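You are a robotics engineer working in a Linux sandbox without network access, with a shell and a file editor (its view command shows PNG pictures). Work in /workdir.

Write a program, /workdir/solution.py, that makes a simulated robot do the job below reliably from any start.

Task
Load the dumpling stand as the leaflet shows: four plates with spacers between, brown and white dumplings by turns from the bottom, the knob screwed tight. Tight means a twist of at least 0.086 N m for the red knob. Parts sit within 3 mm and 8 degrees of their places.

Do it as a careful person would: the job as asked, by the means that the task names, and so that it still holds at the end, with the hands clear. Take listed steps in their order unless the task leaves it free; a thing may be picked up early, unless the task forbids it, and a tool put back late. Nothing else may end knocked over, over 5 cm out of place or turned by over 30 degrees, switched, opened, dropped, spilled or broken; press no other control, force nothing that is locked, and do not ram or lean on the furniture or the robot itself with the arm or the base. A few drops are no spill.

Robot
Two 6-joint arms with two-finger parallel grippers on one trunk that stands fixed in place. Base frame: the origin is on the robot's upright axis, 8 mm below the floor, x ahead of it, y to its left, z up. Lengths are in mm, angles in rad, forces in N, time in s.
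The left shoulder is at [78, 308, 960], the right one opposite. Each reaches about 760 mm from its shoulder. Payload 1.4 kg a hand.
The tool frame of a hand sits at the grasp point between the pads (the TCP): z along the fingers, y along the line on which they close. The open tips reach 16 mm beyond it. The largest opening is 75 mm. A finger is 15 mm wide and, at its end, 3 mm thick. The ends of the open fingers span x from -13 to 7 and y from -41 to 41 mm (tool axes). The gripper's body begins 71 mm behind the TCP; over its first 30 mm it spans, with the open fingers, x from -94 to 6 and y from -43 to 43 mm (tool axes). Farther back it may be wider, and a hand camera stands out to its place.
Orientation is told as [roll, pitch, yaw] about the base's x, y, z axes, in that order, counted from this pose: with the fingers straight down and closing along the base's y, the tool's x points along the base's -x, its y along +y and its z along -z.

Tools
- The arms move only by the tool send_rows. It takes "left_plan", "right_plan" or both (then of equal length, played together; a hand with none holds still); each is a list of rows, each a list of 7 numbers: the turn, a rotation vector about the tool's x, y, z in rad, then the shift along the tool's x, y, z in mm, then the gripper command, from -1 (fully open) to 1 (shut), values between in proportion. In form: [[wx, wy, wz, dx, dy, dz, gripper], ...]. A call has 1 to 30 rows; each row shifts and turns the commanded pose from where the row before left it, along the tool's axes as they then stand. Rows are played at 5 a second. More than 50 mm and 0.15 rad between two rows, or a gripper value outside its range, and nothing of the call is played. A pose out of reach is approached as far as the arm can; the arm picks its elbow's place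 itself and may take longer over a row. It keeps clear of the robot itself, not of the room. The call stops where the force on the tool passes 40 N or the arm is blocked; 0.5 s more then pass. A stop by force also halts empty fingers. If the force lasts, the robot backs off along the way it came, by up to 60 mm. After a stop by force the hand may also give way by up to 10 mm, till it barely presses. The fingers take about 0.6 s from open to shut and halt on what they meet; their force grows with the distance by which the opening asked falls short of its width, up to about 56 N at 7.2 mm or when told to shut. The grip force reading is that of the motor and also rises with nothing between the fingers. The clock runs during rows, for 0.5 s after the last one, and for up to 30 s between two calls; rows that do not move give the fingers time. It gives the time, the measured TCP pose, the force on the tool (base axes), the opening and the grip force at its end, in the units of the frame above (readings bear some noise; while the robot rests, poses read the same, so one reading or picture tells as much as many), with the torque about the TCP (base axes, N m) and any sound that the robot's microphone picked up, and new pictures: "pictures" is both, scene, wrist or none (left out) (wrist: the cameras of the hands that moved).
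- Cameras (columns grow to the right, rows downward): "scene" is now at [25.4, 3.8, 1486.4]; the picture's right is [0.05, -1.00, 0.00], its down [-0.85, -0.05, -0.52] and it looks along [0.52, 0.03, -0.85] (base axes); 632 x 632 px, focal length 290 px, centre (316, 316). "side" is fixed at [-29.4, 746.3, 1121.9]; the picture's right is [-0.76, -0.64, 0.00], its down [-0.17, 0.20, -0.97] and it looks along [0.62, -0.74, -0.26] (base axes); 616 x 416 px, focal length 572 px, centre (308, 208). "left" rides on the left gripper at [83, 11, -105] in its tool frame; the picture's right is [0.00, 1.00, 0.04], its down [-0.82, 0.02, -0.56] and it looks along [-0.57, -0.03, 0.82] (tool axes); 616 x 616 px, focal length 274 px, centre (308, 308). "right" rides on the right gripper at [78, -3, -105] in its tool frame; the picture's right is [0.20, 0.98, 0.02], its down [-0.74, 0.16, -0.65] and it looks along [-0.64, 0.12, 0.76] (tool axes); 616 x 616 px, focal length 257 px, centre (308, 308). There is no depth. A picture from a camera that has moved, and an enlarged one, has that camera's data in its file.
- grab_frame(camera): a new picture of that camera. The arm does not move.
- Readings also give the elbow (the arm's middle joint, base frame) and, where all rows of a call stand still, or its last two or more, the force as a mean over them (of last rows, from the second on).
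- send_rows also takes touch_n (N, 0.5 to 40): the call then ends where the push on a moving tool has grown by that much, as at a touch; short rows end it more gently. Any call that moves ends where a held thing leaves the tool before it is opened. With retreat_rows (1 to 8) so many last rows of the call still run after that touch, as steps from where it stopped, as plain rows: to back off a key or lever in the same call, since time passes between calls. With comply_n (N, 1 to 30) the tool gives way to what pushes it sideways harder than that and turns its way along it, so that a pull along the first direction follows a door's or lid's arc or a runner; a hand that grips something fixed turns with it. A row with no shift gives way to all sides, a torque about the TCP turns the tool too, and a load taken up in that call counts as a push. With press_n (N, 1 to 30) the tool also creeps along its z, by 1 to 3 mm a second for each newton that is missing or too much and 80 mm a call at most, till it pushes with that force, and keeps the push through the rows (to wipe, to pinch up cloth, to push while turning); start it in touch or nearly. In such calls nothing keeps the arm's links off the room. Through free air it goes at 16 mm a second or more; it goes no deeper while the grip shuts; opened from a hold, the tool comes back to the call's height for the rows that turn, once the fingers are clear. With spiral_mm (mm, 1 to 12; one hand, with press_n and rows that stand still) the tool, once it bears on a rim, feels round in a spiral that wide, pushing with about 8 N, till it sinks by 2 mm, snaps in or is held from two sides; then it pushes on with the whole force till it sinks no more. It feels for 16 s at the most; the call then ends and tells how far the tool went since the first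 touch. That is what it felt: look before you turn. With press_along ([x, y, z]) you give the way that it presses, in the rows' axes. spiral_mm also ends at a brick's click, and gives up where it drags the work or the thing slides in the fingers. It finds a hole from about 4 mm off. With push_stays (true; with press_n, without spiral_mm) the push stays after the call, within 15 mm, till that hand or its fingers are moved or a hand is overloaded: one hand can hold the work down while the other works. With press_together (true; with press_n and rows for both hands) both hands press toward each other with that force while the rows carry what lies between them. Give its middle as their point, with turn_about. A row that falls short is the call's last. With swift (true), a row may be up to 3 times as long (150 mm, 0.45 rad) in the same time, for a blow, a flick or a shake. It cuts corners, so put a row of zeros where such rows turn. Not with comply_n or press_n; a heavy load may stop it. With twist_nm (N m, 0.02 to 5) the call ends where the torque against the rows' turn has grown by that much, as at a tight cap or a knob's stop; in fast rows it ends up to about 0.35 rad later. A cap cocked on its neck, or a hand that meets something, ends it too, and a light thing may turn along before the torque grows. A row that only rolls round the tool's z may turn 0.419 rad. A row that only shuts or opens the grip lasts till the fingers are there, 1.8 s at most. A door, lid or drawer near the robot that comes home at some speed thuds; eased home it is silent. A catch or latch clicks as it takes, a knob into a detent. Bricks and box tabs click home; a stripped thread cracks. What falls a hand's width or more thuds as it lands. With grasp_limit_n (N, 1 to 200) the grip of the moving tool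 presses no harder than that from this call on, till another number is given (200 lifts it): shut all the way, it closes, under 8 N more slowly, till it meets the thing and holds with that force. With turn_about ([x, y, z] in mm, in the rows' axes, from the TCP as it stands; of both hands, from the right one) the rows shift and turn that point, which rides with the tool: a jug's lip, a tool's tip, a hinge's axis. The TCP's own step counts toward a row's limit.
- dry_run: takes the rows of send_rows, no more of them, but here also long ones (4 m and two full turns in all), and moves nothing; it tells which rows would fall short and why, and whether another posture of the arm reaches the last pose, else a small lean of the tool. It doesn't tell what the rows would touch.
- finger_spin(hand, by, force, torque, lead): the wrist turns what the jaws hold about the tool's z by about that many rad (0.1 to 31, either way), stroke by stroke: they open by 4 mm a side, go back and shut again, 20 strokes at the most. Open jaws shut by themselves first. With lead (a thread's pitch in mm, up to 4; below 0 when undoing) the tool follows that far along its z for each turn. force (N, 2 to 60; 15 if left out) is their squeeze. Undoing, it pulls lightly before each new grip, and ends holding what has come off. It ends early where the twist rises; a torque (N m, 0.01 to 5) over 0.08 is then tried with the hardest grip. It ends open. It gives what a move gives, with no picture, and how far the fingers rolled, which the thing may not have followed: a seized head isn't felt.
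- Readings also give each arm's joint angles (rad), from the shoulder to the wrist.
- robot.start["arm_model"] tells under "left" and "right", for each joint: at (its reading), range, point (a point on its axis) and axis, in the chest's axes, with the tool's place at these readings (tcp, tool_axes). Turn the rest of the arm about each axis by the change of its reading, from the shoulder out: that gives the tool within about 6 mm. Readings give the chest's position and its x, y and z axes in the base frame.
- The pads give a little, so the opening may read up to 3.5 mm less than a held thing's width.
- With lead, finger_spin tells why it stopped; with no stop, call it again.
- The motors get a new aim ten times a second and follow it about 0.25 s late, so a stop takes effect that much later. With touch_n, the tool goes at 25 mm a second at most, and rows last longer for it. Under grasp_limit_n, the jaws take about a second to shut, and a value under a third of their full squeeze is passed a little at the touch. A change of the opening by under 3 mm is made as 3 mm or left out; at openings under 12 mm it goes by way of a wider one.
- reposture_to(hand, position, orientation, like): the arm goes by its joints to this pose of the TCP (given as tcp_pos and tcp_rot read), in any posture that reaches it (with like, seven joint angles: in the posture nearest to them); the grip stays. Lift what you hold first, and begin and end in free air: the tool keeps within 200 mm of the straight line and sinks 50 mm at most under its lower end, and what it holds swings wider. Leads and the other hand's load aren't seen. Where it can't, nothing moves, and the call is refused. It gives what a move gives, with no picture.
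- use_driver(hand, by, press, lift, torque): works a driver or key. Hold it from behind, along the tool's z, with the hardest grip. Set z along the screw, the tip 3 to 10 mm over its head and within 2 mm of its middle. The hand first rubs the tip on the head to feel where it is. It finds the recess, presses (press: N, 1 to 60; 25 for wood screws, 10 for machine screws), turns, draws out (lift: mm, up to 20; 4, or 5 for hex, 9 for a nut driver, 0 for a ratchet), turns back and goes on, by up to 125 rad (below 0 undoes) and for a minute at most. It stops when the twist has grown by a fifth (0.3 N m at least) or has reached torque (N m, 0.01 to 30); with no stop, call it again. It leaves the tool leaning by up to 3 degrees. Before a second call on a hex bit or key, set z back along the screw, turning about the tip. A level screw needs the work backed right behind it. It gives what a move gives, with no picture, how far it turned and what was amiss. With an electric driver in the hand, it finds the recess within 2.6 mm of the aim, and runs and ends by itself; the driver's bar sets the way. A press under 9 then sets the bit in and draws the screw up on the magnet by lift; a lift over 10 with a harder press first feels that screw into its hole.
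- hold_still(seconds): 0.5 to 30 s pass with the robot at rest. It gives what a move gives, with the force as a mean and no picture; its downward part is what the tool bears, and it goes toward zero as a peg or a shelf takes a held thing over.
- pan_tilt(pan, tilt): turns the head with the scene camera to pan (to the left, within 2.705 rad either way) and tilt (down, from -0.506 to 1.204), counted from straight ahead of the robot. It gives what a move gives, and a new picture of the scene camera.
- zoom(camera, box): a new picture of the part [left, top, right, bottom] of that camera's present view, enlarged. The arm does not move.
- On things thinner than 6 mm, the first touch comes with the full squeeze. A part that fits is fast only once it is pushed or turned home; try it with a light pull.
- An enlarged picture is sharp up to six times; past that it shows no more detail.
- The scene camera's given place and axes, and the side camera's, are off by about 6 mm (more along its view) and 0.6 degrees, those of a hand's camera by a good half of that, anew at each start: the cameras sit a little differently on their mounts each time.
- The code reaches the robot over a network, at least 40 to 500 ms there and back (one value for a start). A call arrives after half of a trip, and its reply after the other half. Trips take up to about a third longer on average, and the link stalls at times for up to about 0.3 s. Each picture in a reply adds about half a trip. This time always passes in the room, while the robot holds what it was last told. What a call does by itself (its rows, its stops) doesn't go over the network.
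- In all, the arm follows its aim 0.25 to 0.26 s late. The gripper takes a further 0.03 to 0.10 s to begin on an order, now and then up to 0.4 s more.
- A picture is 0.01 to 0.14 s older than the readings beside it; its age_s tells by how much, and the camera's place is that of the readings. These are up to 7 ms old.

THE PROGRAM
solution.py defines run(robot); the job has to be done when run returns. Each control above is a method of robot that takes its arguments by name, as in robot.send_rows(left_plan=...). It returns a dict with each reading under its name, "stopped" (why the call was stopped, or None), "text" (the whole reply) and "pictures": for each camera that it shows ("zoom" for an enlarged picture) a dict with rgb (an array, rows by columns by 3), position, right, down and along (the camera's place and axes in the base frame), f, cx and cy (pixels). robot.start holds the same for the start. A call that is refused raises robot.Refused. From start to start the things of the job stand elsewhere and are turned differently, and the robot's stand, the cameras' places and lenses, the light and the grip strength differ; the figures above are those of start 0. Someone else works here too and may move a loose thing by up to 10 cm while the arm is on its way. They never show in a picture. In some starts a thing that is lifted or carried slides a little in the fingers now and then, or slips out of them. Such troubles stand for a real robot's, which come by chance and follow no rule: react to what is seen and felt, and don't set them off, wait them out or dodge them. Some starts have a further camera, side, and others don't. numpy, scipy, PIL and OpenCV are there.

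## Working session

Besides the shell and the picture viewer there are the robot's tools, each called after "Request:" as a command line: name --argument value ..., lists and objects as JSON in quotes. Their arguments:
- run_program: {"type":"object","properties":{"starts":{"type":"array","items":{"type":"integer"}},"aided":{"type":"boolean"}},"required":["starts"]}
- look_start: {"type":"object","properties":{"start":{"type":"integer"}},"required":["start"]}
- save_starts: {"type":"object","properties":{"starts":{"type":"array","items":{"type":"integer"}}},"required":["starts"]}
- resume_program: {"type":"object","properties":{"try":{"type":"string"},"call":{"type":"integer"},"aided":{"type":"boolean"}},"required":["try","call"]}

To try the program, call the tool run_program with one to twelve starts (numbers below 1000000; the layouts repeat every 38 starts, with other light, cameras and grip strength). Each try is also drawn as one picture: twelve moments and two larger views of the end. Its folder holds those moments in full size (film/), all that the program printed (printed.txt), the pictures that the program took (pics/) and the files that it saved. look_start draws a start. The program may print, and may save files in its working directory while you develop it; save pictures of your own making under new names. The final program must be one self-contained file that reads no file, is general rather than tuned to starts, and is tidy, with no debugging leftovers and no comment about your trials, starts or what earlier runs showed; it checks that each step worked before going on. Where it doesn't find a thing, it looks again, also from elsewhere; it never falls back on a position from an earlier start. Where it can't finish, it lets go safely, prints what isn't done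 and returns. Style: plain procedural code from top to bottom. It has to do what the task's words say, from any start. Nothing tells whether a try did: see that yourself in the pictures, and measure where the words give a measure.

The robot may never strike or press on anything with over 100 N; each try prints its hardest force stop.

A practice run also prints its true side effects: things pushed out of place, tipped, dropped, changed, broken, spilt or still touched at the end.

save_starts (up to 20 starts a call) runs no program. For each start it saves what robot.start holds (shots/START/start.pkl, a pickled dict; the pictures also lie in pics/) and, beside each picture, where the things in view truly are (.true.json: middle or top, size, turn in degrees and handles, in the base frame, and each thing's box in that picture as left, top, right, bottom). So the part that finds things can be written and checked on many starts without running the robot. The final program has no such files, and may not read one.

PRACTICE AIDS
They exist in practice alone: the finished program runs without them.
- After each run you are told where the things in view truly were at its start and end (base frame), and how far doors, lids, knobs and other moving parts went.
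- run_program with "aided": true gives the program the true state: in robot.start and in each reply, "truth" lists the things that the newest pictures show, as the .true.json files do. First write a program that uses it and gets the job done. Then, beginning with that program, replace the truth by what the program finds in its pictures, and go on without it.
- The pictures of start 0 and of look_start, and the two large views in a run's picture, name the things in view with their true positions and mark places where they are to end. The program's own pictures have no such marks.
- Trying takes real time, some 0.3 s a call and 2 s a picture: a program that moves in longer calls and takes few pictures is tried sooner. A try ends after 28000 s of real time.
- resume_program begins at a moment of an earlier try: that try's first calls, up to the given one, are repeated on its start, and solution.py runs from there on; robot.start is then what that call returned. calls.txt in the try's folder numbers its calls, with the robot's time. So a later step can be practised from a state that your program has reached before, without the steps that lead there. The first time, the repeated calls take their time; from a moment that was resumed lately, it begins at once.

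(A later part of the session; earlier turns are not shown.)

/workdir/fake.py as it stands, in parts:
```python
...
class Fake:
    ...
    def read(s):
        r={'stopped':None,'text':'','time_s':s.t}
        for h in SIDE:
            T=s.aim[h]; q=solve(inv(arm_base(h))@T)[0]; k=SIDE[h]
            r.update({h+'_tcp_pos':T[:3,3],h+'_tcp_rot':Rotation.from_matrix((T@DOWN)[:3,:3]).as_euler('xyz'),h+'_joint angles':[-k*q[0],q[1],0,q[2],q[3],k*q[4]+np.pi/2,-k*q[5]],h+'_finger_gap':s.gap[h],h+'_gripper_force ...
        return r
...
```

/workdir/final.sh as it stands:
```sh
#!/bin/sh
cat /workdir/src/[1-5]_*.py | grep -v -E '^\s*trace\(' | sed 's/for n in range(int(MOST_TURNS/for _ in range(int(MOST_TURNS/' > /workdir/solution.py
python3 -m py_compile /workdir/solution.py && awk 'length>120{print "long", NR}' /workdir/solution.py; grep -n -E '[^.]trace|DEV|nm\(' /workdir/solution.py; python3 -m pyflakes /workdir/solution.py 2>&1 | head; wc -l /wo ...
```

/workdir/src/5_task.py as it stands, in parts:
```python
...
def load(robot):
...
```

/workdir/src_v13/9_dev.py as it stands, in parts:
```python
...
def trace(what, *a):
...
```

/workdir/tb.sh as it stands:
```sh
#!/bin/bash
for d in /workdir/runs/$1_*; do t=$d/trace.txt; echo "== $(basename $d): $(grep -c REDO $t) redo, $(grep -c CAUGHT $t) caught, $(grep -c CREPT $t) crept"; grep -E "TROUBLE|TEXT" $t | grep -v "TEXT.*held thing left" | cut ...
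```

Request:
run_program --starts '[66,74,104,108,112,175,90,131,68,209,67,75]' --aided true

```text
start 66: the program ran to its end; ended at 1510 s after 1028 calls; force stops 0; side effects: none; picture: runs/072_start66/film.png
truly, at the start (base frame, mm): stand foot middle [579.0, -137.0, 842.0], turned -166.0 degrees; steamer plate middle [653.0, 28.0, 762.0], turned -176.0 degrees; brown dumpling middle [479.0, -279.0, 772.0], turned -28.0 degrees; brown dumpling middle [543.0, -284.0, 772.0], turned -71.0 degrees; brown dumpling middle [597.0, -292.0, 772.0], turned 105.0 degrees; black spacer middle [487.0, -66.0, 761.0], turned -119.0 degrees; steamer plate middle [664.0, 189.0, 762.0], turned 20.0 degrees; white dumpling middle [460.0, -385.0, 772.0], turned -105.0 degrees; white dumpling middle [510.0, -411.0, 772.0], turned -62.0 degrees; white dumpling middle [578.0, -412.0, 772.0], turned 39.0 degrees; black spacer middle [465.0, -130.0, 761.0], turned -166.0 degrees; steamer plate middle [491.0, 38.0, 762.0], turned -81.0 degrees; brown dumpling middle [454.0, -339.0, 772.0], turned -89.0 degrees; brown dumpling middle [522.0, -335.0, 772.0], turned -60.0 degrees; brown dumpling middle [587.0, -353.0, 772.0], turned -131.0 degrees; black spacer middle [477.0, -174.0, 761.0], turned -14.0 degrees
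truly, at the end (base frame, mm): stand foot middle [560.0, -103.0, 842.0], turned -178.0 degrees; steamer plate middle [561.0, -103.0, 908.0], turned -29.0 degrees; brown dumpling middle [597.0, -101.0, 917.0], turned -164.0 degrees; brown dumpling middle [544.0, -137.0, 917.0], turned -54.0 degrees; brown dumpling middle [598.0, -292.0, 772.0], turned 105.0 degrees; black spacer middle [560.0, -104.0, 800.0], turned -153.0 degrees; steamer plate middle [560.0, -104.0, 822.0], turned -33.0 degrees; white dumpling middle [460.0, -385.0, 772.0], turned -105.0 degrees; white dumpling middle [511.0, -411.0, 772.0], turned -62.0 degrees; white dumpling middle [579.0, -412.0, 772.0], turned 39.0 degrees; black spacer middle [559.0, -103.0, 843.0], turned 165.0 degrees; steamer plate middle [559.0, -103.0, 865.0], turned -149.0 degrees; brown dumpling middle [455.0, -339.0, 772.0], turned -89.0 degrees; brown dumpling middle [542.0, -73.0, 917.0], turned -64.0 degrees; brown dumpling middle [588.0, -353.0, 772.0], turned -131.0 degrees; black spacer middle [559.0, -103.0, 886.0], turned -70.0 degrees

start 74: the program ran to its end; ended at 1457 s after 912 calls; force stops 0; side effects: none; picture: runs/072_start74/film.png
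truly, at the start (base frame, mm): stand foot middle [573.0, -65.0, 841.0], turned -101.0 degrees; steamer plate middle [626.0, 81.0, 759.0], turned 128.0 degrees; brown dumpling middle [584.0, -465.0, 769.0], turned 110.0 degrees; brown dumpling middle [513.0, -450.0, 769.0], turned 118.0 degrees; brown dumpling middle [446.0, -453.0, 769.0], turned 115.0 degrees; black spacer middle [477.0, -21.0, 758.0], turned -36.0 degrees; steamer plate middle [629.0, 239.0, 759.0], turned -179.0 degrees; white dumpling middle [588.0, -325.0, 769.0], turned -45.0 degrees; white dumpling middle [539.0, -322.0, 769.0], turned 90.0 degrees; white dumpling middle [470.0, -310.0, 769.0], turned 134.0 degrees; black spacer middle [498.0, -73.0, 758.0], turned -70.0 degrees; steamer plate middle [476.0, 87.0, 759.0], turned -61.0 degrees; brown dumpling middle [601.0, -395.0, 769.0], turned 61.0 degrees; brown dumpling middle [514.0, -373.0, 769.0], turned 152.0 degrees; brown dumpling middle [451.0, -379.0, 769.0], turned 84.0 degrees; black spacer middle [471.0, -131.0, 758.0], turned -141.0 degrees
truly, at the end (base frame, mm): stand foot middle [576.0, -48.0, 841.0], turned -142.0 degrees; steamer plate middle [576.0, -48.0, 865.0], turned 69.0 degrees; brown dumpling middle [584.0, -465.0, 769.0], turned 110.0 degrees; brown dumpling middle [513.0, -450.0, 769.0], turned 118.0 degrees; brown dumpling middle [545.0, -71.0, 918.0], turned 127.0 degrees; black spacer middle [576.0, -47.0, 842.0], turned -78.0 degrees; steamer plate middle [576.0, -48.0, 820.0], turned 71.0 degrees; white dumpling middle [589.0, -325.0, 769.0], turned -45.0 degrees; white dumpling middle [539.0, -322.0, 769.0], turned 90.0 degrees; white dumpling middle [470.0, -310.0, 769.0], turned 134.0 degrees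; black spacer middle [576.0, -48.0, 798.0], turned -99.0 degrees; steamer plate middle [576.0, -48.0, 909.0], turned 71.0 degrees; brown dumpling middle [567.0, -12.0, 918.0], turned 49.0 degrees; brown dumpling middle [514.0, -372.0, 769.0], turned 152.0 degrees; brown dumpling middle [611.0, -61.0, 918.0], turned -56.0 degrees; black spacer middle [576.0, -48.0, 887.0], turned 161.0 degrees

start 104: the program ran to its end; ended at 1562 s after 905 calls; force stops 0; side effects: none; picture: runs/072_start104/film.png
truly, at the start (base frame, mm): stand foot middle [579.0, -137.0, 842.0], turned -166.0 degrees; steamer plate middle [653.0, 28.0, 762.0], turned -176.0 degrees; brown dumpling middle [479.0, -279.0, 772.0], turned -28.0 degrees; brown dumpling middle [543.0, -284.0, 772.0], turned -71.0 degrees; brown dumpling middle [597.0, -292.0, 772.0], turned 105.0 degrees; black spacer middle [487.0, -66.0, 761.0], turned -119.0 degrees; steamer plate middle [664.0, 189.0, 762.0], turned 20.0 degrees; white dumpling middle [460.0, -385.0, 772.0], turned -105.0 degrees; white dumpling middle [510.0, -411.0, 772.0], turned -62.0 degrees; white dumpling middle [578.0, -412.0, 772.0], turned 39.0 degrees; black spacer middle [465.0, -130.0, 761.0], turned -166.0 degrees; steamer plate middle [491.0, 38.0, 762.0], turned -81.0 degrees; brown dumpling middle [454.0, -339.0, 772.0], turned -89.0 degrees; brown dumpling middle [522.0, -335.0, 772.0], turned -60.0 degrees; brown dumpling middle [587.0, -353.0, 772.0], turned -131.0 degrees; black spacer middle [477.0, -174.0, 761.0], turned -14.0 degrees
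truly, at the end (base frame, mm): stand foot middle [561.0, -108.0, 842.0], turned 170.0 degrees; steamer plate middle [560.0, -109.0, 908.0], turned -40.0 degrees; brown dumpling middle [547.0, -73.0, 917.0], turned -54.0 degrees; brown dumpling middle [543.0, -284.0, 772.0], turned -71.0 degrees; brown dumpling middle [539.0, -137.0, 917.0], turned 106.0 degrees; black spacer middle [561.0, -108.0, 800.0], turned -157.0 degrees; steamer plate middle [561.0, -108.0, 822.0], turned -41.0 degrees; white dumpling middle [460.0, -385.0, 772.0], turned -105.0 degrees; white dumpling middle [510.0, -411.0, 772.0], turned -62.0 degrees; white dumpling middle [578.0, -412.0, 772.0], turned 39.0 degrees; black spacer middle [561.0, -108.0, 843.0], turned 151.0 degrees; steamer plate middle [561.0, -109.0, 865.0], turned -157.0 degrees; brown dumpling middle [454.0, -339.0, 772.0], turned -89.0 degrees; brown dumpling middle [522.0, -335.0, 772.0], turned -60.0 degrees; brown dumpling middle [596.0, -114.0, 917.0], turned 79.0 degrees; black spacer middle [561.0, -109.0, 886.0], turned -60.0 degrees
Stopped, as the right arm fell short of its aim. Not done: the last check.

start 108: the program ran to its end; ended at 1459 s after 945 calls; force stops 0; side effects: none; picture: runs/072_start108/film.png
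truly, at the start (base frame, mm): stand foot middle [584.0, -205.0, 844.0], turned -112.0 degrees; steamer plate middle [660.0, -53.0, 765.0], turned 150.0 degrees; brown dumpling middle [529.0, -572.0, 775.0], turned 39.0 degrees; brown dumpling middle [483.0, -564.0, 775.0], turned -34.0 degrees; brown dumpling middle [394.0, -530.0, 775.0], turned -80.0 degrees; black spacer middle [494.0, -125.0, 764.0], turned 15.0 degrees; steamer plate middle [713.0, 106.0, 765.0], turned -139.0 degrees; white dumpling middle [557.0, -462.0, 775.0], turned 89.0 degrees; white dumpling middle [513.0, -450.0, 775.0], turned 100.0 degrees; white dumpling middle [429.0, -421.0, 775.0], turned 119.0 degrees; black spacer middle [478.0, -190.0, 764.0], turned 150.0 degrees; steamer plate middle [515.0, -15.0, 765.0], turned -178.0 degrees; brown dumpling middle [540.0, -524.0, 775.0], turned 133.0 degrees; brown dumpling middle [479.0, -497.0, 775.0], turned -58.0 degrees; brown dumpling middle [417.0, -468.0, 775.0], turned -17.0 degrees; black spacer middle [472.0, -255.0, 764.0], turned -14.0 degrees
truly, at the end (base frame, mm): stand foot middle [582.0, -84.0, 844.0], turned -149.0 degrees; steamer plate middle [583.0, -84.0, 782.0], turned 67.0 degrees; brown dumpling middle [529.0, -571.0, 775.0], turned 39.0 degrees; brown dumpling middle [554.0, -104.0, 918.0], turned -11.0 degrees; brown dumpling middle [580.0, -50.0, 918.0], turned -80.0 degrees; black spacer middle [583.0, -84.0, 845.0], turned -47.0 degrees; steamer plate middle [582.0, -84.0, 909.0], turned 64.0 degrees; white dumpling middle [557.0, -462.0, 775.0], turned 89.0 degrees; white dumpling middle [513.0, -450.0, 775.0], turned 100.0 degrees; white dumpling middle [429.0, -421.0, 775.0], turned 119.0 degrees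; black spacer middle [582.0, -84.0, 803.0], turned 97.0 degrees; steamer plate middle [582.0, -84.0, 824.0], turned -180.0 degrees; brown dumpling middle [541.0, -524.0, 775.0], turned 133.0 degrees; brown dumpling middle [612.0, -101.0, 918.0], turned 161.0 degrees; brown dumpling middle [417.0, -468.0, 775.0], turned -17.0 degrees; black spacer middle [582.0, -83.0, 888.0], turned -84.0 degrees

start 112: the program ran to its end; ended at 1487 s after 1023 calls; force stops 0; side effects: none; picture: runs/072_start112/film.png
truly, at the start (base frame, mm): stand foot middle [573.0, -65.0, 841.0], turned -101.0 degrees; steamer plate middle [626.0, 81.0, 759.0], turned 128.0 degrees; brown dumpling middle [584.0, -465.0, 769.0], turned 110.0 degrees; brown dumpling middle [512.0, -450.0, 769.0], turned 118.0 degrees; brown dumpling middle [446.0, -453.0, 769.0], turned 115.0 degrees; black spacer middle [477.0, -21.0, 758.0], turned -36.0 degrees; steamer plate middle [629.0, 239.0, 759.0], turned -179.0 degrees; white dumpling middle [588.0, -325.0, 769.0], turned -45.0 degrees; white dumpling middle [539.0, -322.0, 769.0], turned 90.0 degrees; white dumpling middle [470.0, -310.0, 769.0], turned 134.0 degrees; black spacer middle [498.0, -73.0, 758.0], turned -70.0 degrees; steamer plate middle [476.0, 87.0, 759.0], turned -61.0 degrees; brown dumpling middle [601.0, -396.0, 769.0], turned 61.0 degrees; brown dumpling middle [514.0, -373.0, 769.0], turned 152.0 degrees; brown dumpling middle [451.0, -379.0, 769.0], turned 84.0 degrees; black spacer middle [471.0, -131.0, 758.0], turned -141.0 degrees
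truly, at the end (base frame, mm): stand foot middle [592.0, -60.0, 841.0], turned -136.0 degrees; steamer plate middle [592.0, -60.0, 865.0], turned 84.0 degrees; brown dumpling middle [584.0, -465.0, 769.0], turned 110.0 degrees; brown dumpling middle [630.0, -61.0, 918.0], turned -4.0 degrees; brown dumpling middle [571.0, -90.0, 918.0], turned 135.0 degrees; black spacer middle [592.0, -60.0, 887.0], turned -87.0 degrees; steamer plate middle [592.0, -60.0, 820.0], turned 76.0 degrees; white dumpling middle [589.0, -325.0, 769.0], turned -45.0 degrees; white dumpling middle [539.0, -322.0, 769.0], turned 90.0 degrees; white dumpling middle [470.0, -310.0, 769.0], turned 134.0 degrees; black spacer middle [592.0, -60.0, 798.0], turned -84.0 degrees; steamer plate middle [591.0, -60.0, 909.0], turned -156.0 degrees; brown dumpling middle [577.0, -27.0, 918.0], turned 54.0 degrees; brown dumpling middle [514.0, -373.0, 769.0], turned 152.0 degrees; brown dumpling middle [451.0, -379.0, 769.0], turned 84.0 degrees; black spacer middle [592.0, -60.0, 842.0], turned -177.0 degrees

start 175: the program ran to its end; ended at 1507 s after 853 calls; force stops 0; side effects: none; picture: runs/072_start175/film.png
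truly, at the start (base frame, mm): stand foot middle [524.0, -77.0, 846.0], turned -108.0 degrees; steamer plate middle [595.0, 115.0, 763.0], turned -117.0 degrees; brown dumpling middle [553.0, -413.0, 774.0], turned 178.0 degrees; brown dumpling middle [498.0, -404.0, 774.0], turned 60.0 degrees; brown dumpling middle [445.0, -407.0, 774.0], turned -17.0 degrees; black spacer middle [436.0, -1.0, 762.0], turned -119.0 degrees; steamer plate middle [598.0, 283.0, 763.0], turned 117.0 degrees; white dumpling middle [559.0, -299.0, 774.0], turned -86.0 degrees; white dumpling middle [498.0, -291.0, 774.0], turned 80.0 degrees; white dumpling middle [439.0, -296.0, 774.0], turned 45.0 degrees; black spacer middle [437.0, -67.0, 762.0], turned 67.0 degrees; steamer plate middle [440.0, 132.0, 763.0], turned 153.0 degrees; brown dumpling middle [567.0, -351.0, 774.0], turned -20.0 degrees; brown dumpling middle [493.0, -356.0, 774.0], turned 145.0 degrees; brown dumpling middle [426.0, -350.0, 774.0], turned 164.0 degrees; black spacer middle [431.0, -124.0, 762.0], turned -128.0 degrees
truly, at the end (base frame, mm): stand foot middle [531.0, -73.0, 846.0], turned -124.0 degrees; steamer plate middle [531.0, -73.0, 825.0], turned -146.0 degrees; brown dumpling middle [567.0, -66.0, 924.0], turned 63.0 degrees; brown dumpling middle [498.0, -405.0, 774.0], turned 60.0 degrees; brown dumpling middle [519.0, -110.0, 923.0], turned 22.0 degrees; black spacer middle [530.0, -73.0, 847.0], turned -124.0 degrees; steamer plate middle [531.0, -73.0, 870.0], turned 99.0 degrees; white dumpling middle [559.0, -300.0, 774.0], turned -86.0 degrees; white dumpling middle [498.0, -292.0, 774.0], turned 80.0 degrees; white dumpling middle [439.0, -296.0, 774.0], turned 45.0 degrees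; black spacer middle [531.0, -73.0, 803.0], turned 76.0 degrees; steamer plate middle [531.0, -73.0, 781.0], turned 101.0 degrees; brown dumpling middle [567.0, -351.0, 774.0], turned -20.0 degrees; brown dumpling middle [493.0, -356.0, 774.0], turned 145.0 degrees; brown dumpling middle [505.0, -44.0, 923.0], turned 172.0 degrees; black spacer middle [531.0, -73.0, 892.0], turned -172.0 degrees

start 90: the program ran to its end; ended at 1508 s after 965 calls; force stops 0; side effects: none; picture: runs/072_start90/film.png
truly, at the start (base frame, mm): stand foot middle [467.0, -103.0, 848.0], turned -76.0 degrees; steamer plate middle [496.0, 87.0, 765.0], turned -49.0 degrees; brown dumpling middle [520.0, -423.0, 775.0], turned 160.0 degrees; brown dumpling middle [434.0, -423.0, 775.0], turned -23.0 degrees; brown dumpling middle [365.0, -431.0, 775.0], turned -25.0 degrees; black spacer middle [351.0, -33.0, 764.0], turned -3.0 degrees; steamer plate middle [494.0, 252.0, 765.0], turned -142.0 degrees; white dumpling middle [513.0, -303.0, 775.0], turned -123.0 degrees; white dumpling middle [425.0, -301.0, 775.0], turned -120.0 degrees; white dumpling middle [358.0, -309.0, 775.0], turned 62.0 degrees; black spacer middle [344.0, -77.0, 764.0], turned 134.0 degrees; steamer plate middle [346.0, 96.0, 765.0], turned -79.0 degrees; brown dumpling middle [507.0, -353.0, 775.0], turned 27.0 degrees; brown dumpling middle [432.0, -357.0, 775.0], turned -23.0 degrees; brown dumpling middle [369.0, -362.0, 775.0], turned -34.0 degrees; black spacer middle [346.0, -145.0, 764.0], turned 5.0 degrees
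truly, at the end (base frame, mm): stand foot middle [464.0, -92.0, 848.0], turned -101.0 degrees; steamer plate middle [465.0, -92.0, 827.0], turned -40.0 degrees; brown dumpling middle [503.0, -96.0, 926.0], turned 40.0 degrees; brown dumpling middle [446.0, -58.0, 926.0], turned -23.0 degrees; brown dumpling middle [365.0, -432.0, 775.0], turned -25.0 degrees; black spacer middle [465.0, -92.0, 805.0], turned -26.0 degrees; steamer plate middle [465.0, -91.0, 782.0], turned -150.0 degrees; white dumpling middle [513.0, -304.0, 775.0], turned -123.0 degrees; white dumpling middle [424.0, -301.0, 775.0], turned -120.0 degrees; white dumpling middle [358.0, -310.0, 775.0], turned 62.0 degrees; black spacer middle [464.0, -92.0, 850.0], turned 114.0 degrees; steamer plate middle [464.0, -92.0, 917.0], turned 86.0 degrees; brown dumpling middle [506.0, -353.0, 775.0], turned 27.0 degrees; brown dumpling middle [444.0, -123.0, 926.0], turned -5.0 degrees; brown dumpling middle [369.0, -362.0, 775.0], turned -34.0 degrees; black spacer middle [465.0, -92.0, 895.0], turned -58.0 degrees

start 131: the program ran to its end; ended at 1501 s after 879 calls; force stops 0; side effects: stand knob is still touched; picture: runs/072_start131/film.png
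truly, at the start (base frame, mm): stand foot middle [445.0, -35.0, 851.0], turned -97.0 degrees; steamer plate middle [531.0, 143.0, 767.0], turned -17.0 degrees; brown dumpling middle [420.0, -389.0, 777.0], turned 137.0 degrees; brown dumpling middle [353.0, -378.0, 777.0], turned 32.0 degrees; brown dumpling middle [272.0, -356.0, 777.0], turned 129.0 degrees; black spacer middle [360.0, 76.0, 766.0], turned -171.0 degrees; steamer plate middle [569.0, 316.0, 767.0], turned 18.0 degrees; white dumpling middle [447.0, -234.0, 777.0], turned 12.0 degrees; white dumpling middle [389.0, -231.0, 777.0], turned -149.0 degrees; white dumpling middle [310.0, -231.0, 777.0], turned 145.0 degrees; black spacer middle [342.0, 0.0, 766.0], turned -32.0 degrees; steamer plate middle [384.0, 174.0, 767.0], turned 160.0 degrees; brown dumpling middle [451.0, -318.0, 777.0], turned -95.0 degrees; brown dumpling middle [352.0, -296.0, 777.0], turned -74.0 degrees; brown dumpling middle [301.0, -293.0, 777.0], turned 147.0 degrees; black spacer middle [340.0, -60.0, 766.0], turned 19.0 degrees
truly, at the end (base frame, mm): stand foot middle [412.0, -54.0, 851.0], turned -127.0 degrees; steamer plate middle [413.0, -53.0, 830.0], turned -22.0 degrees; brown dumpling middle [402.0, -15.0, 930.0], turned 87.0 degrees; brown dumpling middle [389.0, -82.0, 930.0], turned 76.0 degrees; brown dumpling middle [266.0, -369.0, 777.0], turned 128.0 degrees; black spacer middle [412.0, -53.0, 853.0], turned 161.0 degrees; steamer plate middle [412.0, -53.0, 875.0], turned -29.0 degrees; white dumpling middle [441.0, -249.0, 777.0], turned 12.0 degrees; white dumpling middle [384.0, -246.0, 777.0], turned -149.0 degrees; white dumpling middle [304.0, -245.0, 777.0], turned 145.0 degrees;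 black spacer middle [412.0, -54.0, 807.0], turned -57.0 degrees; steamer plate middle [413.0, -54.0, 785.0], turned 96.0 degrees; brown dumpling middle [445.0, -333.0, 777.0], turned -96.0 degrees; brown dumpling middle [453.0, -59.0, 930.0], turned 178.0 degrees; brown dumpling middle [295.0, -307.0, 777.0], turned 146.0 degrees; black spacer middle [413.0, -53.0, 898.0], turned -111.0 degrees

start 68: the program ran to its end; ended at 1568 s after 868 calls; force stops 0; side effects: none; picture: runs/072_start68/film.png
truly, at the start (base frame, mm): stand foot middle [488.0, 3.0, 841.0], turned -96.0 degrees; steamer plate middle [521.0, 162.0, 761.0], turned -87.0 degrees; brown dumpling middle [513.0, -370.0, 771.0], turned 138.0 degrees; brown dumpling middle [453.0, -360.0, 771.0], turned -6.0 degrees; brown dumpling middle [379.0, -357.0, 771.0], turned 23.0 degrees; black spacer middle [378.0, 34.0, 760.0], turned -64.0 degrees; steamer plate middle [516.0, 312.0, 761.0], turned -28.0 degrees; white dumpling middle [523.0, -211.0, 771.0], turned 79.0 degrees; white dumpling middle [446.0, -218.0, 771.0], turned -52.0 degrees; white dumpling middle [363.0, -246.0, 771.0], turned -23.0 degrees; black spacer middle [366.0, -5.0, 760.0], turned 18.0 degrees; steamer plate middle [372.0, 148.0, 761.0], turned 90.0 degrees; brown dumpling middle [504.0, -290.0, 771.0], turned -42.0 degrees; brown dumpling middle [454.0, -294.0, 771.0], turned -50.0 degrees; brown dumpling middle [362.0, -306.0, 771.0], turned -143.0 degrees; black spacer middle [363.0, -85.0, 760.0], turned -39.0 degrees
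truly, at the end (base frame, mm): stand foot middle [488.0, 5.0, 841.0], turned -117.0 degrees; steamer plate middle [488.0, 6.0, 864.0], turned -142.0 degrees; brown dumpling middle [463.0, 32.0, 915.0], turned 160.0 degrees; brown dumpling middle [523.0, 12.0, 915.0], turned -126.0 degrees; brown dumpling middle [477.0, -29.0, 915.0], turned 91.0 degrees; black spacer middle [489.0, 5.0, 842.0], turned -82.0 degrees; steamer plate middle [488.0, 5.0, 778.0], turned -16.0 degrees; white dumpling middle [523.0, -211.0, 771.0], turned 79.0 degrees; white dumpling middle [446.0, -218.0, 771.0], turned -52.0 degrees; white dumpling middle [363.0, -246.0, 771.0], turned -23.0 degrees; black spacer middle [488.0, 6.0, 799.0], turned -13.0 degrees; steamer plate middle [488.0, 5.0, 821.0], turned 96.0 degrees; brown dumpling middle [505.0, -290.0, 771.0], turned -42.0 degrees; brown dumpling middle [488.0, -335.0, 771.0], turned -52.0 degrees; brown dumpling middle [362.0, -306.0, 771.0], turned -143.0 degrees; black spacer middle [489.0, 6.0, 885.0], turned -137.0 degrees

start 209: the program ran to its end; ended at 1351 s after 914 calls; force stops 0; side effects: none; picture: runs/072_start209/film.png
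truly, at the start (base frame, mm): stand foot middle [512.0, 56.0, 830.0], turned -69.0 degrees; steamer plate middle [492.0, 257.0, 750.0], turned -9.0 degrees; brown dumpling middle [422.0, -88.0, 760.0], turned 103.0 degrees; brown dumpling middle [504.0, -75.0, 760.0], turned -60.0 degrees; brown dumpling middle [554.0, -58.0, 760.0], turned -113.0 degrees; black spacer middle [367.0, 84.0, 749.0], turned 61.0 degrees; steamer plate middle [460.0, 402.0, 750.0], turned -121.0 degrees; white dumpling middle [442.0, -221.0, 760.0], turned 40.0 degrees; white dumpling middle [506.0, -219.0, 760.0], turned 15.0 degrees; white dumpling middle [583.0, -197.0, 760.0], turned -168.0 degrees; black spacer middle [388.0, 49.0, 749.0], turned 69.0 degrees; steamer plate middle [347.0, 214.0, 750.0], turned 41.0 degrees; brown dumpling middle [447.0, -147.0, 760.0], turned -156.0 degrees; brown dumpling middle [496.0, -149.0, 760.0], turned 14.0 degrees; brown dumpling middle [565.0, -130.0, 760.0], turned 131.0 degrees; black spacer middle [413.0, -8.0, 749.0], turned -65.0 degrees
truly, at the end (base frame, mm): stand foot middle [510.0, 62.0, 830.0], turned -116.0 degrees; steamer plate middle [511.0, 62.0, 810.0], turned -38.0 degrees; brown dumpling middle [422.0, -88.0, 760.0], turned 103.0 degrees; brown dumpling middle [485.0, 37.0, 904.0], turned -100.0 degrees; brown dumpling middle [554.0, -58.0, 760.0], turned -113.0 degrees; black spacer middle [510.0, 62.0, 831.0], turned 7.0 degrees; steamer plate middle [511.0, 62.0, 767.0], turned -161.0 degrees; white dumpling middle [441.0, -221.0, 760.0], turned 40.0 degrees; white dumpling middle [506.0, -219.0, 760.0], turned 15.0 degrees; white dumpling middle [583.0, -197.0, 760.0], turned -168.0 degrees; black spacer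 middle [510.0, 61.0, 788.0], turned 23.0 degrees; steamer plate middle [510.0, 62.0, 896.0], turned -168.0 degrees; brown dumpling middle [543.0, 63.0, 904.0], turned 14.0 degrees; brown dumpling middle [502.0, 97.0, 904.0], turned -37.0 degrees; brown dumpling middle [565.0, -130.0, 760.0], turned 131.0 degrees; black spacer middle [510.0, 62.0, 874.0], turned -112.0 degrees

start 67: the program ran to its end; ended at 1464 s after 1002 calls; force stops 0; side effects: none; picture: runs/072_start67/film.png
truly, at the start (base frame, mm): stand foot middle [531.0, 209.0, 837.0], turned -65.0 degrees; steamer plate middle [547.0, 366.0, 758.0], turned -161.0 degrees; brown dumpling middle [637.0, -149.0, 768.0], turned 136.0 degrees; brown dumpling middle [563.0, -147.0, 768.0], turned 156.0 degrees; brown dumpling middle [514.0, -162.0, 768.0], turned -148.0 degrees; black spacer middle [416.0, 249.0, 757.0], turned 114.0 degrees; steamer plate middle [529.0, 542.0, 758.0], turned 121.0 degrees; white dumpling middle [625.0, -24.0, 768.0], turned -13.0 degrees; white dumpling middle [537.0, -31.0, 768.0], turned -87.0 degrees; white dumpling middle [456.0, -48.0, 768.0], turned 127.0 degrees; black spacer middle [458.0, 169.0, 757.0], turned -165.0 degrees; steamer plate middle [398.0, 363.0, 758.0], turned 10.0 degrees; brown dumpling middle [619.0, -87.0, 768.0], turned -143.0 degrees; brown dumpling middle [563.0, -84.0, 768.0], turned 137.0 degrees; brown dumpling middle [482.0, -100.0, 768.0], turned -99.0 degrees; black spacer middle [437.0, 112.0, 757.0], turned -134.0 degrees
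truly, at the end (base frame, mm): stand foot middle [521.0, 177.0, 837.0], turned -77.0 degrees; steamer plate middle [521.0, 177.0, 817.0], turned 127.0 degrees; brown dumpling middle [608.0, -144.0, 768.0], turned 137.0 degrees; brown dumpling middle [551.0, 200.0, 912.0], turned 51.0 degrees; brown dumpling middle [531.0, 142.0, 912.0], turned -110.0 degrees; black spacer middle [521.0, 177.0, 881.0], turned 94.0 degrees; steamer plate middle [521.0, 176.0, 903.0], turned -108.0 degrees; white dumpling middle [625.0, -25.0, 768.0], turned -13.0 degrees; white dumpling middle [537.0, -31.0, 768.0], turned -87.0 degrees; white dumpling middle [456.0, -48.0, 768.0], turned 127.0 degrees; black spacer middle [521.0, 176.0, 796.0], turned 149.0 degrees; steamer plate middle [521.0, 176.0, 775.0], turned 10.0 degrees; brown dumpling middle [620.0, -87.0, 768.0], turned -143.0 degrees; brown dumpling middle [563.0, -84.0, 768.0], turned 137.0 degrees; brown dumpling middle [488.0, 187.0, 912.0], turned -92.0 degrees; black spacer middle [521.0, 177.0, 839.0], turned -162.0 degrees

start 75: the program ran to its end; ended at 1654 s after 849 calls; force stops 0; side effects: none; picture: runs/072_start75/film.png
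truly, at the start (base frame, mm): stand foot middle [462.0, -55.0, 835.0], turned -93.0 degrees; steamer plate middle [532.0, 133.0, 751.0], turned -98.0 degrees; brown dumpling middle [438.0, -386.0, 761.0], turned -47.0 degrees; brown dumpling middle [347.0, -361.0, 761.0], turned -163.0 degrees; brown dumpling middle [293.0, -348.0, 761.0], turned 93.0 degrees; black spacer middle [366.0, 64.0, 750.0], turned -96.0 degrees; steamer plate middle [572.0, 297.0, 751.0], turned -112.0 degrees; white dumpling middle [462.0, -256.0, 761.0], turned 173.0 degrees; white dumpling middle [366.0, -240.0, 761.0], turned 133.0 degrees; white dumpling middle [316.0, -236.0, 761.0], turned 19.0 degrees; black spacer middle [357.0, 19.0, 750.0], turned -20.0 degrees; steamer plate middle [383.0, 174.0, 751.0], turned 34.0 degrees; brown dumpling middle [426.0, -315.0, 761.0], turned 122.0 degrees; brown dumpling middle [375.0, -317.0, 761.0], turned 150.0 degrees; brown dumpling middle [307.0, -301.0, 761.0], turned -18.0 degrees; black spacer middle [335.0, -58.0, 750.0], turned -137.0 degrees
truly, at the end (base frame, mm): stand foot middle [461.0, -76.0, 835.0], turned -83.0 degrees; steamer plate middle [461.0, -76.0, 814.0], turned -111.0 degrees; brown dumpling middle [422.0, -67.0, 913.0], turned 9.0 degrees; brown dumpling middle [346.0, -362.0, 761.0], turned -164.0 degrees; brown dumpling middle [292.0, -349.0, 761.0], turned 93.0 degrees; black spacer middle [461.0, -76.0, 836.0], turned -93.0 degrees; steamer plate middle [461.0, -75.0, 859.0], turned -117.0 degrees; white dumpling middle [463.0, -258.0, 761.0], turned 173.0 degrees; white dumpling middle [366.0, -242.0, 761.0], turned 133.0 degrees; white dumpling middle [316.0, -237.0, 761.0], turned 19.0 degrees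; black spacer middle [461.0, -76.0, 791.0], turned -47.0 degrees; steamer plate middle [461.0, -76.0, 768.0], turned 14.0 degrees; brown dumpling middle [488.0, -47.0, 913.0], turned 46.0 degrees; brown dumpling middle [473.0, -111.0, 913.0], turned 178.0 degrees; brown dumpling middle [307.0, -303.0, 761.0], turned -18.0 degrees; black spacer middle [461.0, -75.0, 881.0], turned 153.0 degrees
```

```bash
cd /workdir && ./final.sh && python3 /tmp/lint.py; wc -l solution.py; ./tb.sh 072 | cut -c1-200 | head -120
```

```text
python3.13: No module named pyflakes
1972 /workdir/solution.py
twice [] unused ['run']
["    if np.trace(G @ MODEL['cov'] @ G.T) > .045 ** 2:"]
1972 solution.py
== 072_start104: 0 redo, 0 caught, 0 crept
[905 1562s] TEXT send_rows ['right hand out of reach, approached as far as the arm can: row 13 (row 13: joint 
== 072_start108: 0 redo, 0 caught, 0 crept
== 072_start112: 0 redo, 0 caught, 0 crept
[229 364s] NOTE TROUBLE the held plate or the stand is not where it should be 
== 072_start131: 0 redo, 0 caught, 0 crept
[274 487s] NOTE TROUBLE the dumpling is not where it was 
== 072_start175: 0 redo, 0 caught, 0 crept
== 072_start209: 0 redo, 0 caught, 0 crept
== 072_start66: 0 redo, 0 caught, 0 crept
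== 072_start67: 0 redo, 0 caught, 0 crept
[40 88s] NOTE TROUBLE the left arm was stopped: stopped in row 6 (left hand): the held thing left the tool; th
== 072_start68: 0 redo, 1 caught, 0 crept
[277 517s] NOTE TROUBLE something has been moved 
== 072_start74: 0 redo, 0 caught, 0 crept
== 072_start75: 0 redo, 0 caught, 0 crept
== 072_start90: 0 redo, 1 caught, 0 crept
[383 602s] NOTE TROUBLE the dumpling is not where it was 
```

```bash
cd /workdir && cat final.sh tb.sh tr.sh; ls src; wc -l src/*; cat x2.py; cat ks.py
```

```text
#!/bin/sh
cat /workdir/src/[1-5]_*.py | grep -v -E '^\s*trace\(' | sed 's/for n in range(int(MOST_TURNS/for _ in range(int(MOST_TURNS/' > /workdir/solution.py
python3 -m py_compile /workdir/solution.py && awk 'length>120{print "long", NR}' /workdir/solution.py; grep -n -E '[^.]trace|DEV|nm\(' /workdir/solution.py; python3 -m pyflakes /workdir/solution.py 2>&1 | head; wc -l /workdir/solution.py
#!/bin/bash
for d in /workdir/runs/$1_*; do t=$d/trace.txt; echo "== $(basename $d): $(grep -c REDO $t) redo, $(grep -c CAUGHT $t) caught, $(grep -c CREPT $t) crept"; grep -E "TROUBLE|TEXT" $t | grep -v "TEXT.*held thing left" | cut -c1-110 | head -${2:-8}; done
#!/bin/bash
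# tr.sh run from to [exclude-regex]
awk -v a=$2 -v b=$3 '{ if (match($0,/^\[[0-9]+/)) n=substr($0,2,RLENGTH-1)+0; if (n>=a && n<=b) print }' /workdir/runs/$1/trace.txt | grep -v -E "taken|joints allow|${4:-@@@}" | cut -c1-${W:-170}
1_geometry.py
2_model.py
3_vision.py
4_motion.py
5_task.py
9_dev.py
  219 src/1_geometry.py
  183 src/2_model.py
  392 src/3_vision.py
  231 src/4_motion.py
  977 src/5_task.py
   63 src/9_dev.py
 2065 total
STEPS[:] = [('plate','steel'),('spacer','black')]*3+[('plate','steel')]+[('dumpling','brown')]*3+[('knob','red')]
def load(robot):
    t0 = os.path.getmtime('trace.txt')
    def late(m): return os.path.getmtime('trace.txt') - t0 > 60 * m
    while steps_left():
        if late(30) or DEV['t'] > 1400: return
        persist(robot, add_part)
    knob = parts(kind='knob')[0]
    inspect(robot)
    side, tilt, stroke = plan_strokes(knob)
    watch(robot, OTHER[side], [gripping(knob, heading, tilt) for heading in stroke[::2]])
    mid = (stroke[0] + stroke[-1]) / 2; a, b = mid + 45 * DEG, mid - 45 * DEG
    travel(robot, side, raised(gripping(knob, b, tilt), 20) @ shift(0, 0, -25))
    glide(robot, side, gripping(knob, b, tilt))
    grip_knob(robot, side, knob, b, tilt)
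    def go(h0, h1, fast, push):
        say('PASS', 'tight' if h1 < h0 else 'loose', 'fast' if fast else 'slow', push)
        path = [gripping(knob, h, tilt) for h in np.linspace(h0, h1, 13 if fast else 19)]
        n = 12 if fast else 3
        for i in range(0, len(path) - 1, n):
            r = follow(robot, side, path[i:i + n + 1], learn=0, push=push)
            say('M', r[side + '_moment'][2])
    go(b, a, True, 10)
    for c in range(12):
        for fast, push in ((1, 7), (1, 1), (0, 7), (1, 7), (1, 1), (0, 1)):
            go(a, b, fast, push); go(b, a, fast, push)
        if late(38): break
    say('PASS end end 0')
    let_go(robot, side)
def withdraw(robot): pass
import pickle,glob,sys,numpy as np,re
from multiprocessing import Pool
def one(d):
    try: L=open(d+'/trace.txt').read().split('\n')
    except Exception: return
    st=[l for l in L if 'NOTE strokes' in l]
    kt=[l for l in L if 'NOTE knob turned' in l]
    if not st or not kt: return
    try: log=pickle.load(open(d+'/log.pkl','rb'))
    except Exception: return
    num=lambda l:int(l[1:].split()[0]); off=num(L[0]) if num(L[0])>3 else 0
    a,b=num(st[0]),num(kt[-1]); ev=[]; prev={}
    for i in range(a,min(b+1,len(log)+off)):
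        T=log[i-off][2].get('truth') or []
        for p in [t for t in T if 'plate' in t['name']]:
            c=np.array(p['centre']); s=max(p['size'][:2])/138
            for t in T:
                v=np.array(t['centre'])-c
                if 'dumpling' in t['name'] and 5<v[2]<14 and np.hypot(*v[:2])<70:
                    bb=np.degrees(np.arctan2(v[1],v[0])); aa=(bb-p['yaw']-30+60)%120-60
                    key=(int(c[2]//8),round((bb-p['yaw']-30)/120)%3); val=np.array([np.hypot(*v[:2]),np.radians(aa)*40*s,(t['yaw']-p['yaw'])])
                    if key in prev:
                        dd=val-prev[key]; dy=(dd[2]+180)%360-180
                        if np.hypot(*dd[:2])>2.6 or abs(dy)>3.5: ev.append((i-b,int(c[2]),round(np.hypot(*dd[:2]),1),int(dy)))
                    prev[key]=val
    th=[num(l)-b for l in L if 'thud' in l and a<=num(l)<=b+2]
    w=st[-1].split()
    return f"{d[5:]} {w[4][0]}{float(w[5]):.0f}"+(f" THUD{th}" if th else '')+(' '+str([tuple(map(float,e)) for e in ev[:3]]).replace('.0','').replace(' ','') if ev else '')
R=[r for r in Pool(8).map(one,sorted(d for pre in sys.argv[1:] for d in glob.glob(f'runs/{pre}*'))) if r]
import collections
print(len(R),collections.Counter(r.split()[1] for r in R))
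print('\n'.join(r for r in R if len(r.split())>2))
```

```bash
cd /workdir && cat > /tmp/pa.py <<'E'
import pickle,glob,sys,numpy as np,collections
from multiprocessing import Pool
def one(d):
    L=open(d+'/trace.txt').read().split('\n')
    P=[(int(l[1:].split()[0]),' '.join(l.split()[3:6])) for l in L if ' PASS ' in l]
    if not P: return d,[],None
    log=pickle.load(open(d+'/log.pkl','rb'))
    out=[]; prev={}
    for (a,name),(b,_) in zip(P,P[1:]+[(len(log),'')]):
        big=0
        for i in range(a,min(b,len(log))):
            T=log[i][2].get('truth') or []
            pl=[t for t in T if 'plate' in t['name']]
            if not pl: continue
            p=max(pl,key=lambda t:t['centre'][2]); c=np.array(p['centre'])
            for t in T:
                v=np.array(t['centre'])-c
                if 'dumpling' in t['name'] and 3<v[2]<20 and np.hypot(*v[:2])<70:
                    bb=np.degrees(np.arctan2(v[1],v[0])); aa=(bb-p['yaw']-30+60)%120-60
                    key=round((bb-p['yaw']-30)/120)%3; val=np.array([np.hypot(*v[:2]),np.radians(aa)*40])
                    if key in prev: big=max(big,np.hypot(*(val-prev[key])))
                    prev[key]=val
        out.append((name,big))
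    st=[l for l in L if 'strokes' in l]
    return d,out,st[-1][:70] if st else None
C=collections.defaultdict(list)
for d,o,s in Pool(8).map(one,sorted(glob.glob('runs/072*'))):
    print(d,len(o),s,[(n,round(float(b),1)) for n,b in o if b>1.8])
    for n,b in o: C[n].append(b)
for n in sorted(C): print(n,len(C[n]),np.round(np.mean(C[n]),2),np.round(max(C[n]),1),sum(np.array(C[n])>1.8))
E
timeout 100 python3 /tmp/pa.py; grep -n "def screw_down" -A62 src/5_task.py
```

```text
runs/072_start104 0 None []
runs/072_start108 26 [614 888s] NOTE strokes right 55.00 [ 77.16 -32.84] [('tight slow 7', 2.8), ('loose fast 7', 2.5), ('tight slow 1', 2.0), ('tight slow 7', 2.3), ('tight slow 1', 2.3)]
runs/072_start112 26 [652 886s] NOTE strokes right 60.00 [ 78.97 -31.03] [('loose fast 1', 1.9), ('loose fast 7', 2.3), ('loose fast 1', 2.1), ('loose slow 7', 2.1), ('loose slow 1', 2.3)]
runs/072_start131 26 [566 918s] NOTE strokes right 50.00 [ 97.93 -32.07] []
runs/072_start175 26 [539 901s] NOTE strokes right 55.00 [ 86.83 -38.17] []
runs/072_start209 26 [519 720s] NOTE strokes left 50.00 [ 35.44 -94.56] [('tight fast 7', 3.9), ('tight slow 7', 2.2), ('loose fast 7', 2.4), ('loose fast 7', 1.8), ('tight fast 1', 12.2), ('tight slow 1', 1.9)]
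runs/072_start66 26 [641 874s] NOTE strokes right 60.00 [ 80.45 -39.55] [('loose fast 1', 2.1), ('loose slow 7', 2.0), ('tight fast 7', 2.2), ('loose fast 7', 3.6), ('loose fast 7', 2.2)]
runs/072_start67 26 [659 923s] NOTE strokes left 50.00 [ 49.81 -80.19] [('loose fast 1', 1.8), ('loose slow 1', 2.3), ('loose fast 1', 2.0), ('tight slow 7', 2.2), ('loose slow 7', 2.6), ('tight fast 7', 2.4), ('tight slow 1', 1.8)]
runs/072_start68 26 [532 922s] NOTE strokes left 55.00 [ 31.32 -98.68] []
runs/072_start74 26 [548 823s] NOTE strokes right 65.00 [ 78.99 -31.01] [('tight slow 1', 3.1), ('tight slow 7', 4.3), ('tight slow 1', 3.2), ('end end 0', 3.0)]
runs/072_start75 14 [500 927s] NOTE strokes right 50.00 [ 95.07 -34.93] []
runs/072_start90 26 [614 897s] NOTE strokes right 50.00 [ 89.26 -40.74] [('loose fast 1', 1.8), ('tight slow 7', 2.0), ('loose slow 1', 1.9), ('loose slow 1', 2.3)]
end end 0 11 0.79 3.0 1
loose fast 1 42 0.88 2.1 6
loose fast 10 11 0.0 0 0
loose fast 7 42 0.93 3.6 6
loose slow 1 21 1.13 2.3 4
loose slow 7 21 1.15 2.6 3
tight fast 1 42 0.91 12.2 1
tight fast 7 42 0.74 3.9 3
tight slow 1 21 1.19 3.2 6
tight slow 7 21 1.37 4.3 6
826:def screw_down(robot, knob):
827-    """Screws the knob down until the twist drags the pressed-down stand along. Gives that twist."""
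828-    side, tilt, stroke = plan_strokes(knob)
829-    swing = stroke[0] - stroke[-1]
830-    trace('note', 'strokes', side, tilt / DEG, np.degrees(stroke)[[0, -1]])
831-    watch(robot, OTHER[side], [gripping(knob, heading, tilt) for heading in stroke[::2]])
832-    travel(robot, side, raised(gripping(knob, stroke[0], tilt), 20) @ shift(0, 0, -25))
833-    glide(robot, side, gripping(knob, stroke[0], tilt))
834-    dragged = firm = 0
835-    for n in range(int(MOST_TURNS * 2 * np.pi / swing)):
836-        grip_knob(robot, side, knob, stroke[0], tilt)
837-        trace('step', 20, n)
838-        path = [gripping(knob, heading, tilt) for heading in stroke]
839-        piece, push = (3, 7) if level(knob) < stack_height() + 1.6 else (13, 3)
840-        for first in range(0, len(path) - 1, piece):
841-            along, twist = turn_knob(robot, side, knob, path[first:first + piece + 1], push)
842-            flat = lean_of(where(MODEL['stand'])) < .7 * DEG
843-            dragged += along * (along > 2 * DEG and (flat or twist > 1.5 * TIGHT))
844-            firm = firm * (twist > TIGHT) + (twist > 2 * TIGHT) + (twist > 3 * TIGHT and dragged > 10 * DEG)
845-            if dragged > 5 * DEG and level(knob) > stack_height() + 3:
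846-                grip_knob(robot, side, knob, stroke[-1], tilt)
847-                turn_knob(robot, side, knob, [gripping(knob, heading, tilt) for heading in stroke[:-21:-1]], 0)
848-                raise RuntimeError('the knob jams above its seat')
849-            if firm > 1 and (min(along, dragged) > 3 * DEG or twist > 4.5 * TIGHT) or dragged > 25 * DEG:
850-                let_go(robot, side)
851-                return twist
852-    raise RuntimeError('the knob does not come tight')
853-
854-
855-# ---------------------------------------------------------------- the job
856-
857-STEPS = [step for colour in ('brown', 'white', 'brown', 'white')
858-         for step in [('plate', 'steel')] + [('dumpling', colour)] * 3 + [('spacer', 'black')]]
859-STEPS[-1] = ('knob', 'red')
860-TRIES = 8
861-
862-
863-def free_hands(robot):
864-    """Feels what the hands still hold, lets go of what is on the rod, and draws back from what is near."""
865-    for side, arm in sorted(ARMS.items(), key=lambda item: item[1]['blocked']):
866-        anchor(robot, side)
867-        for part in held(side):
868-            lost = not (touching(robot, side) if part['kind'] == 'dumpling' else clamp(robot, side, part['kind']))
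869-            if over_rod(part) and MODEL['stand']['doubts'] < 1.5 and (lost or level(part) < ROD_TOP - 3):
870-                drop_on_rod(part)
871-            elif lost:
872-                rest_on_board(part)
873-                part['state'] = 'missing'
874-        if arm['gap'] < 40 and not held(side):
875-            set_fingers(robot, side, arm['gap'] + 9)
876-        if clearance(surroundings(side, arm['gap']), where(arm)) < 15:
877-            back_off(robot, side)
878-        if ARMS[OTHER[side]]['blocked']:
879-            park(robot, side)
880-
881-
882-def recover(robot):
883-    free_hands(robot)
884-    if MODEL['stand']['state'] == 'held':
885-        put_back(robot, MODEL['stand'])
886-    doubt_stand()
887-    survey(robot)
888-
```

Request:
look_start --start 220

```text
time_s: 0.0
left_tcp_pos: [264.6, 63.2, 977.0]
left_tcp_rot: [-0.011, 0.002, -0.004]
left_ft_force: [-0.6, -0.2, 0.1]
left_moment: [0.04, 0.02, 0.0]
left_finger_gap: 75.0
left_gripper_force: 0.1
left_joint angles: [0.756, 0.267, 0.0, 1.532, 1.335, 1.562, 0.752]
left_elbow: [125.0, 237.9, 1215.0]
right_tcp_pos: [323.2, -224.6, 976.4]
right_tcp_rot: [0.007, -0.002, 0.002]
right_ft_force: [0.3, 0.1, 0.6]
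right_moment: [-0.05, -0.01, 0.03]
right_finger_gap: 75.0
right_gripper_force: 0.1
right_joint angles: [0.236, 0.166, 0.0, 1.66, 1.312, 1.564, 0.236]
right_elbow: [122.1, -285.0, 1220.2]
chest position: [0.1, -0.2, 960.0]
chest axes: [[1.0, 0.0, 0.0], [0.0, 1.0, 0.0], [0.0, 0.0, 1.0]]
head pan, tilt: [0.012, 1.021]
pictures: runs/073_start220/pics/000_scene.png, runs/073_start220/pics/000_right.png, runs/073_start220/pics/000_left.png, runs/073_start220/pics/000_side.png
```

```bash
cd /workdir && ./final.sh 2>&1 | tail -1; grep -n -E "open\(|truth|pickle|import |say\(" solution.py | head -20; cp solution.py final_v14.py; rm -rf src_v14; cp -r src src_v14
```

```text
1972 /workdir/solution.py
6:import contextlib
7:import itertools
9:import cv2
10:import numpy as np
11:from scipy.spatial import ConvexHull, cKDTree
12:from scipy.spatial.transform import Rotation
```

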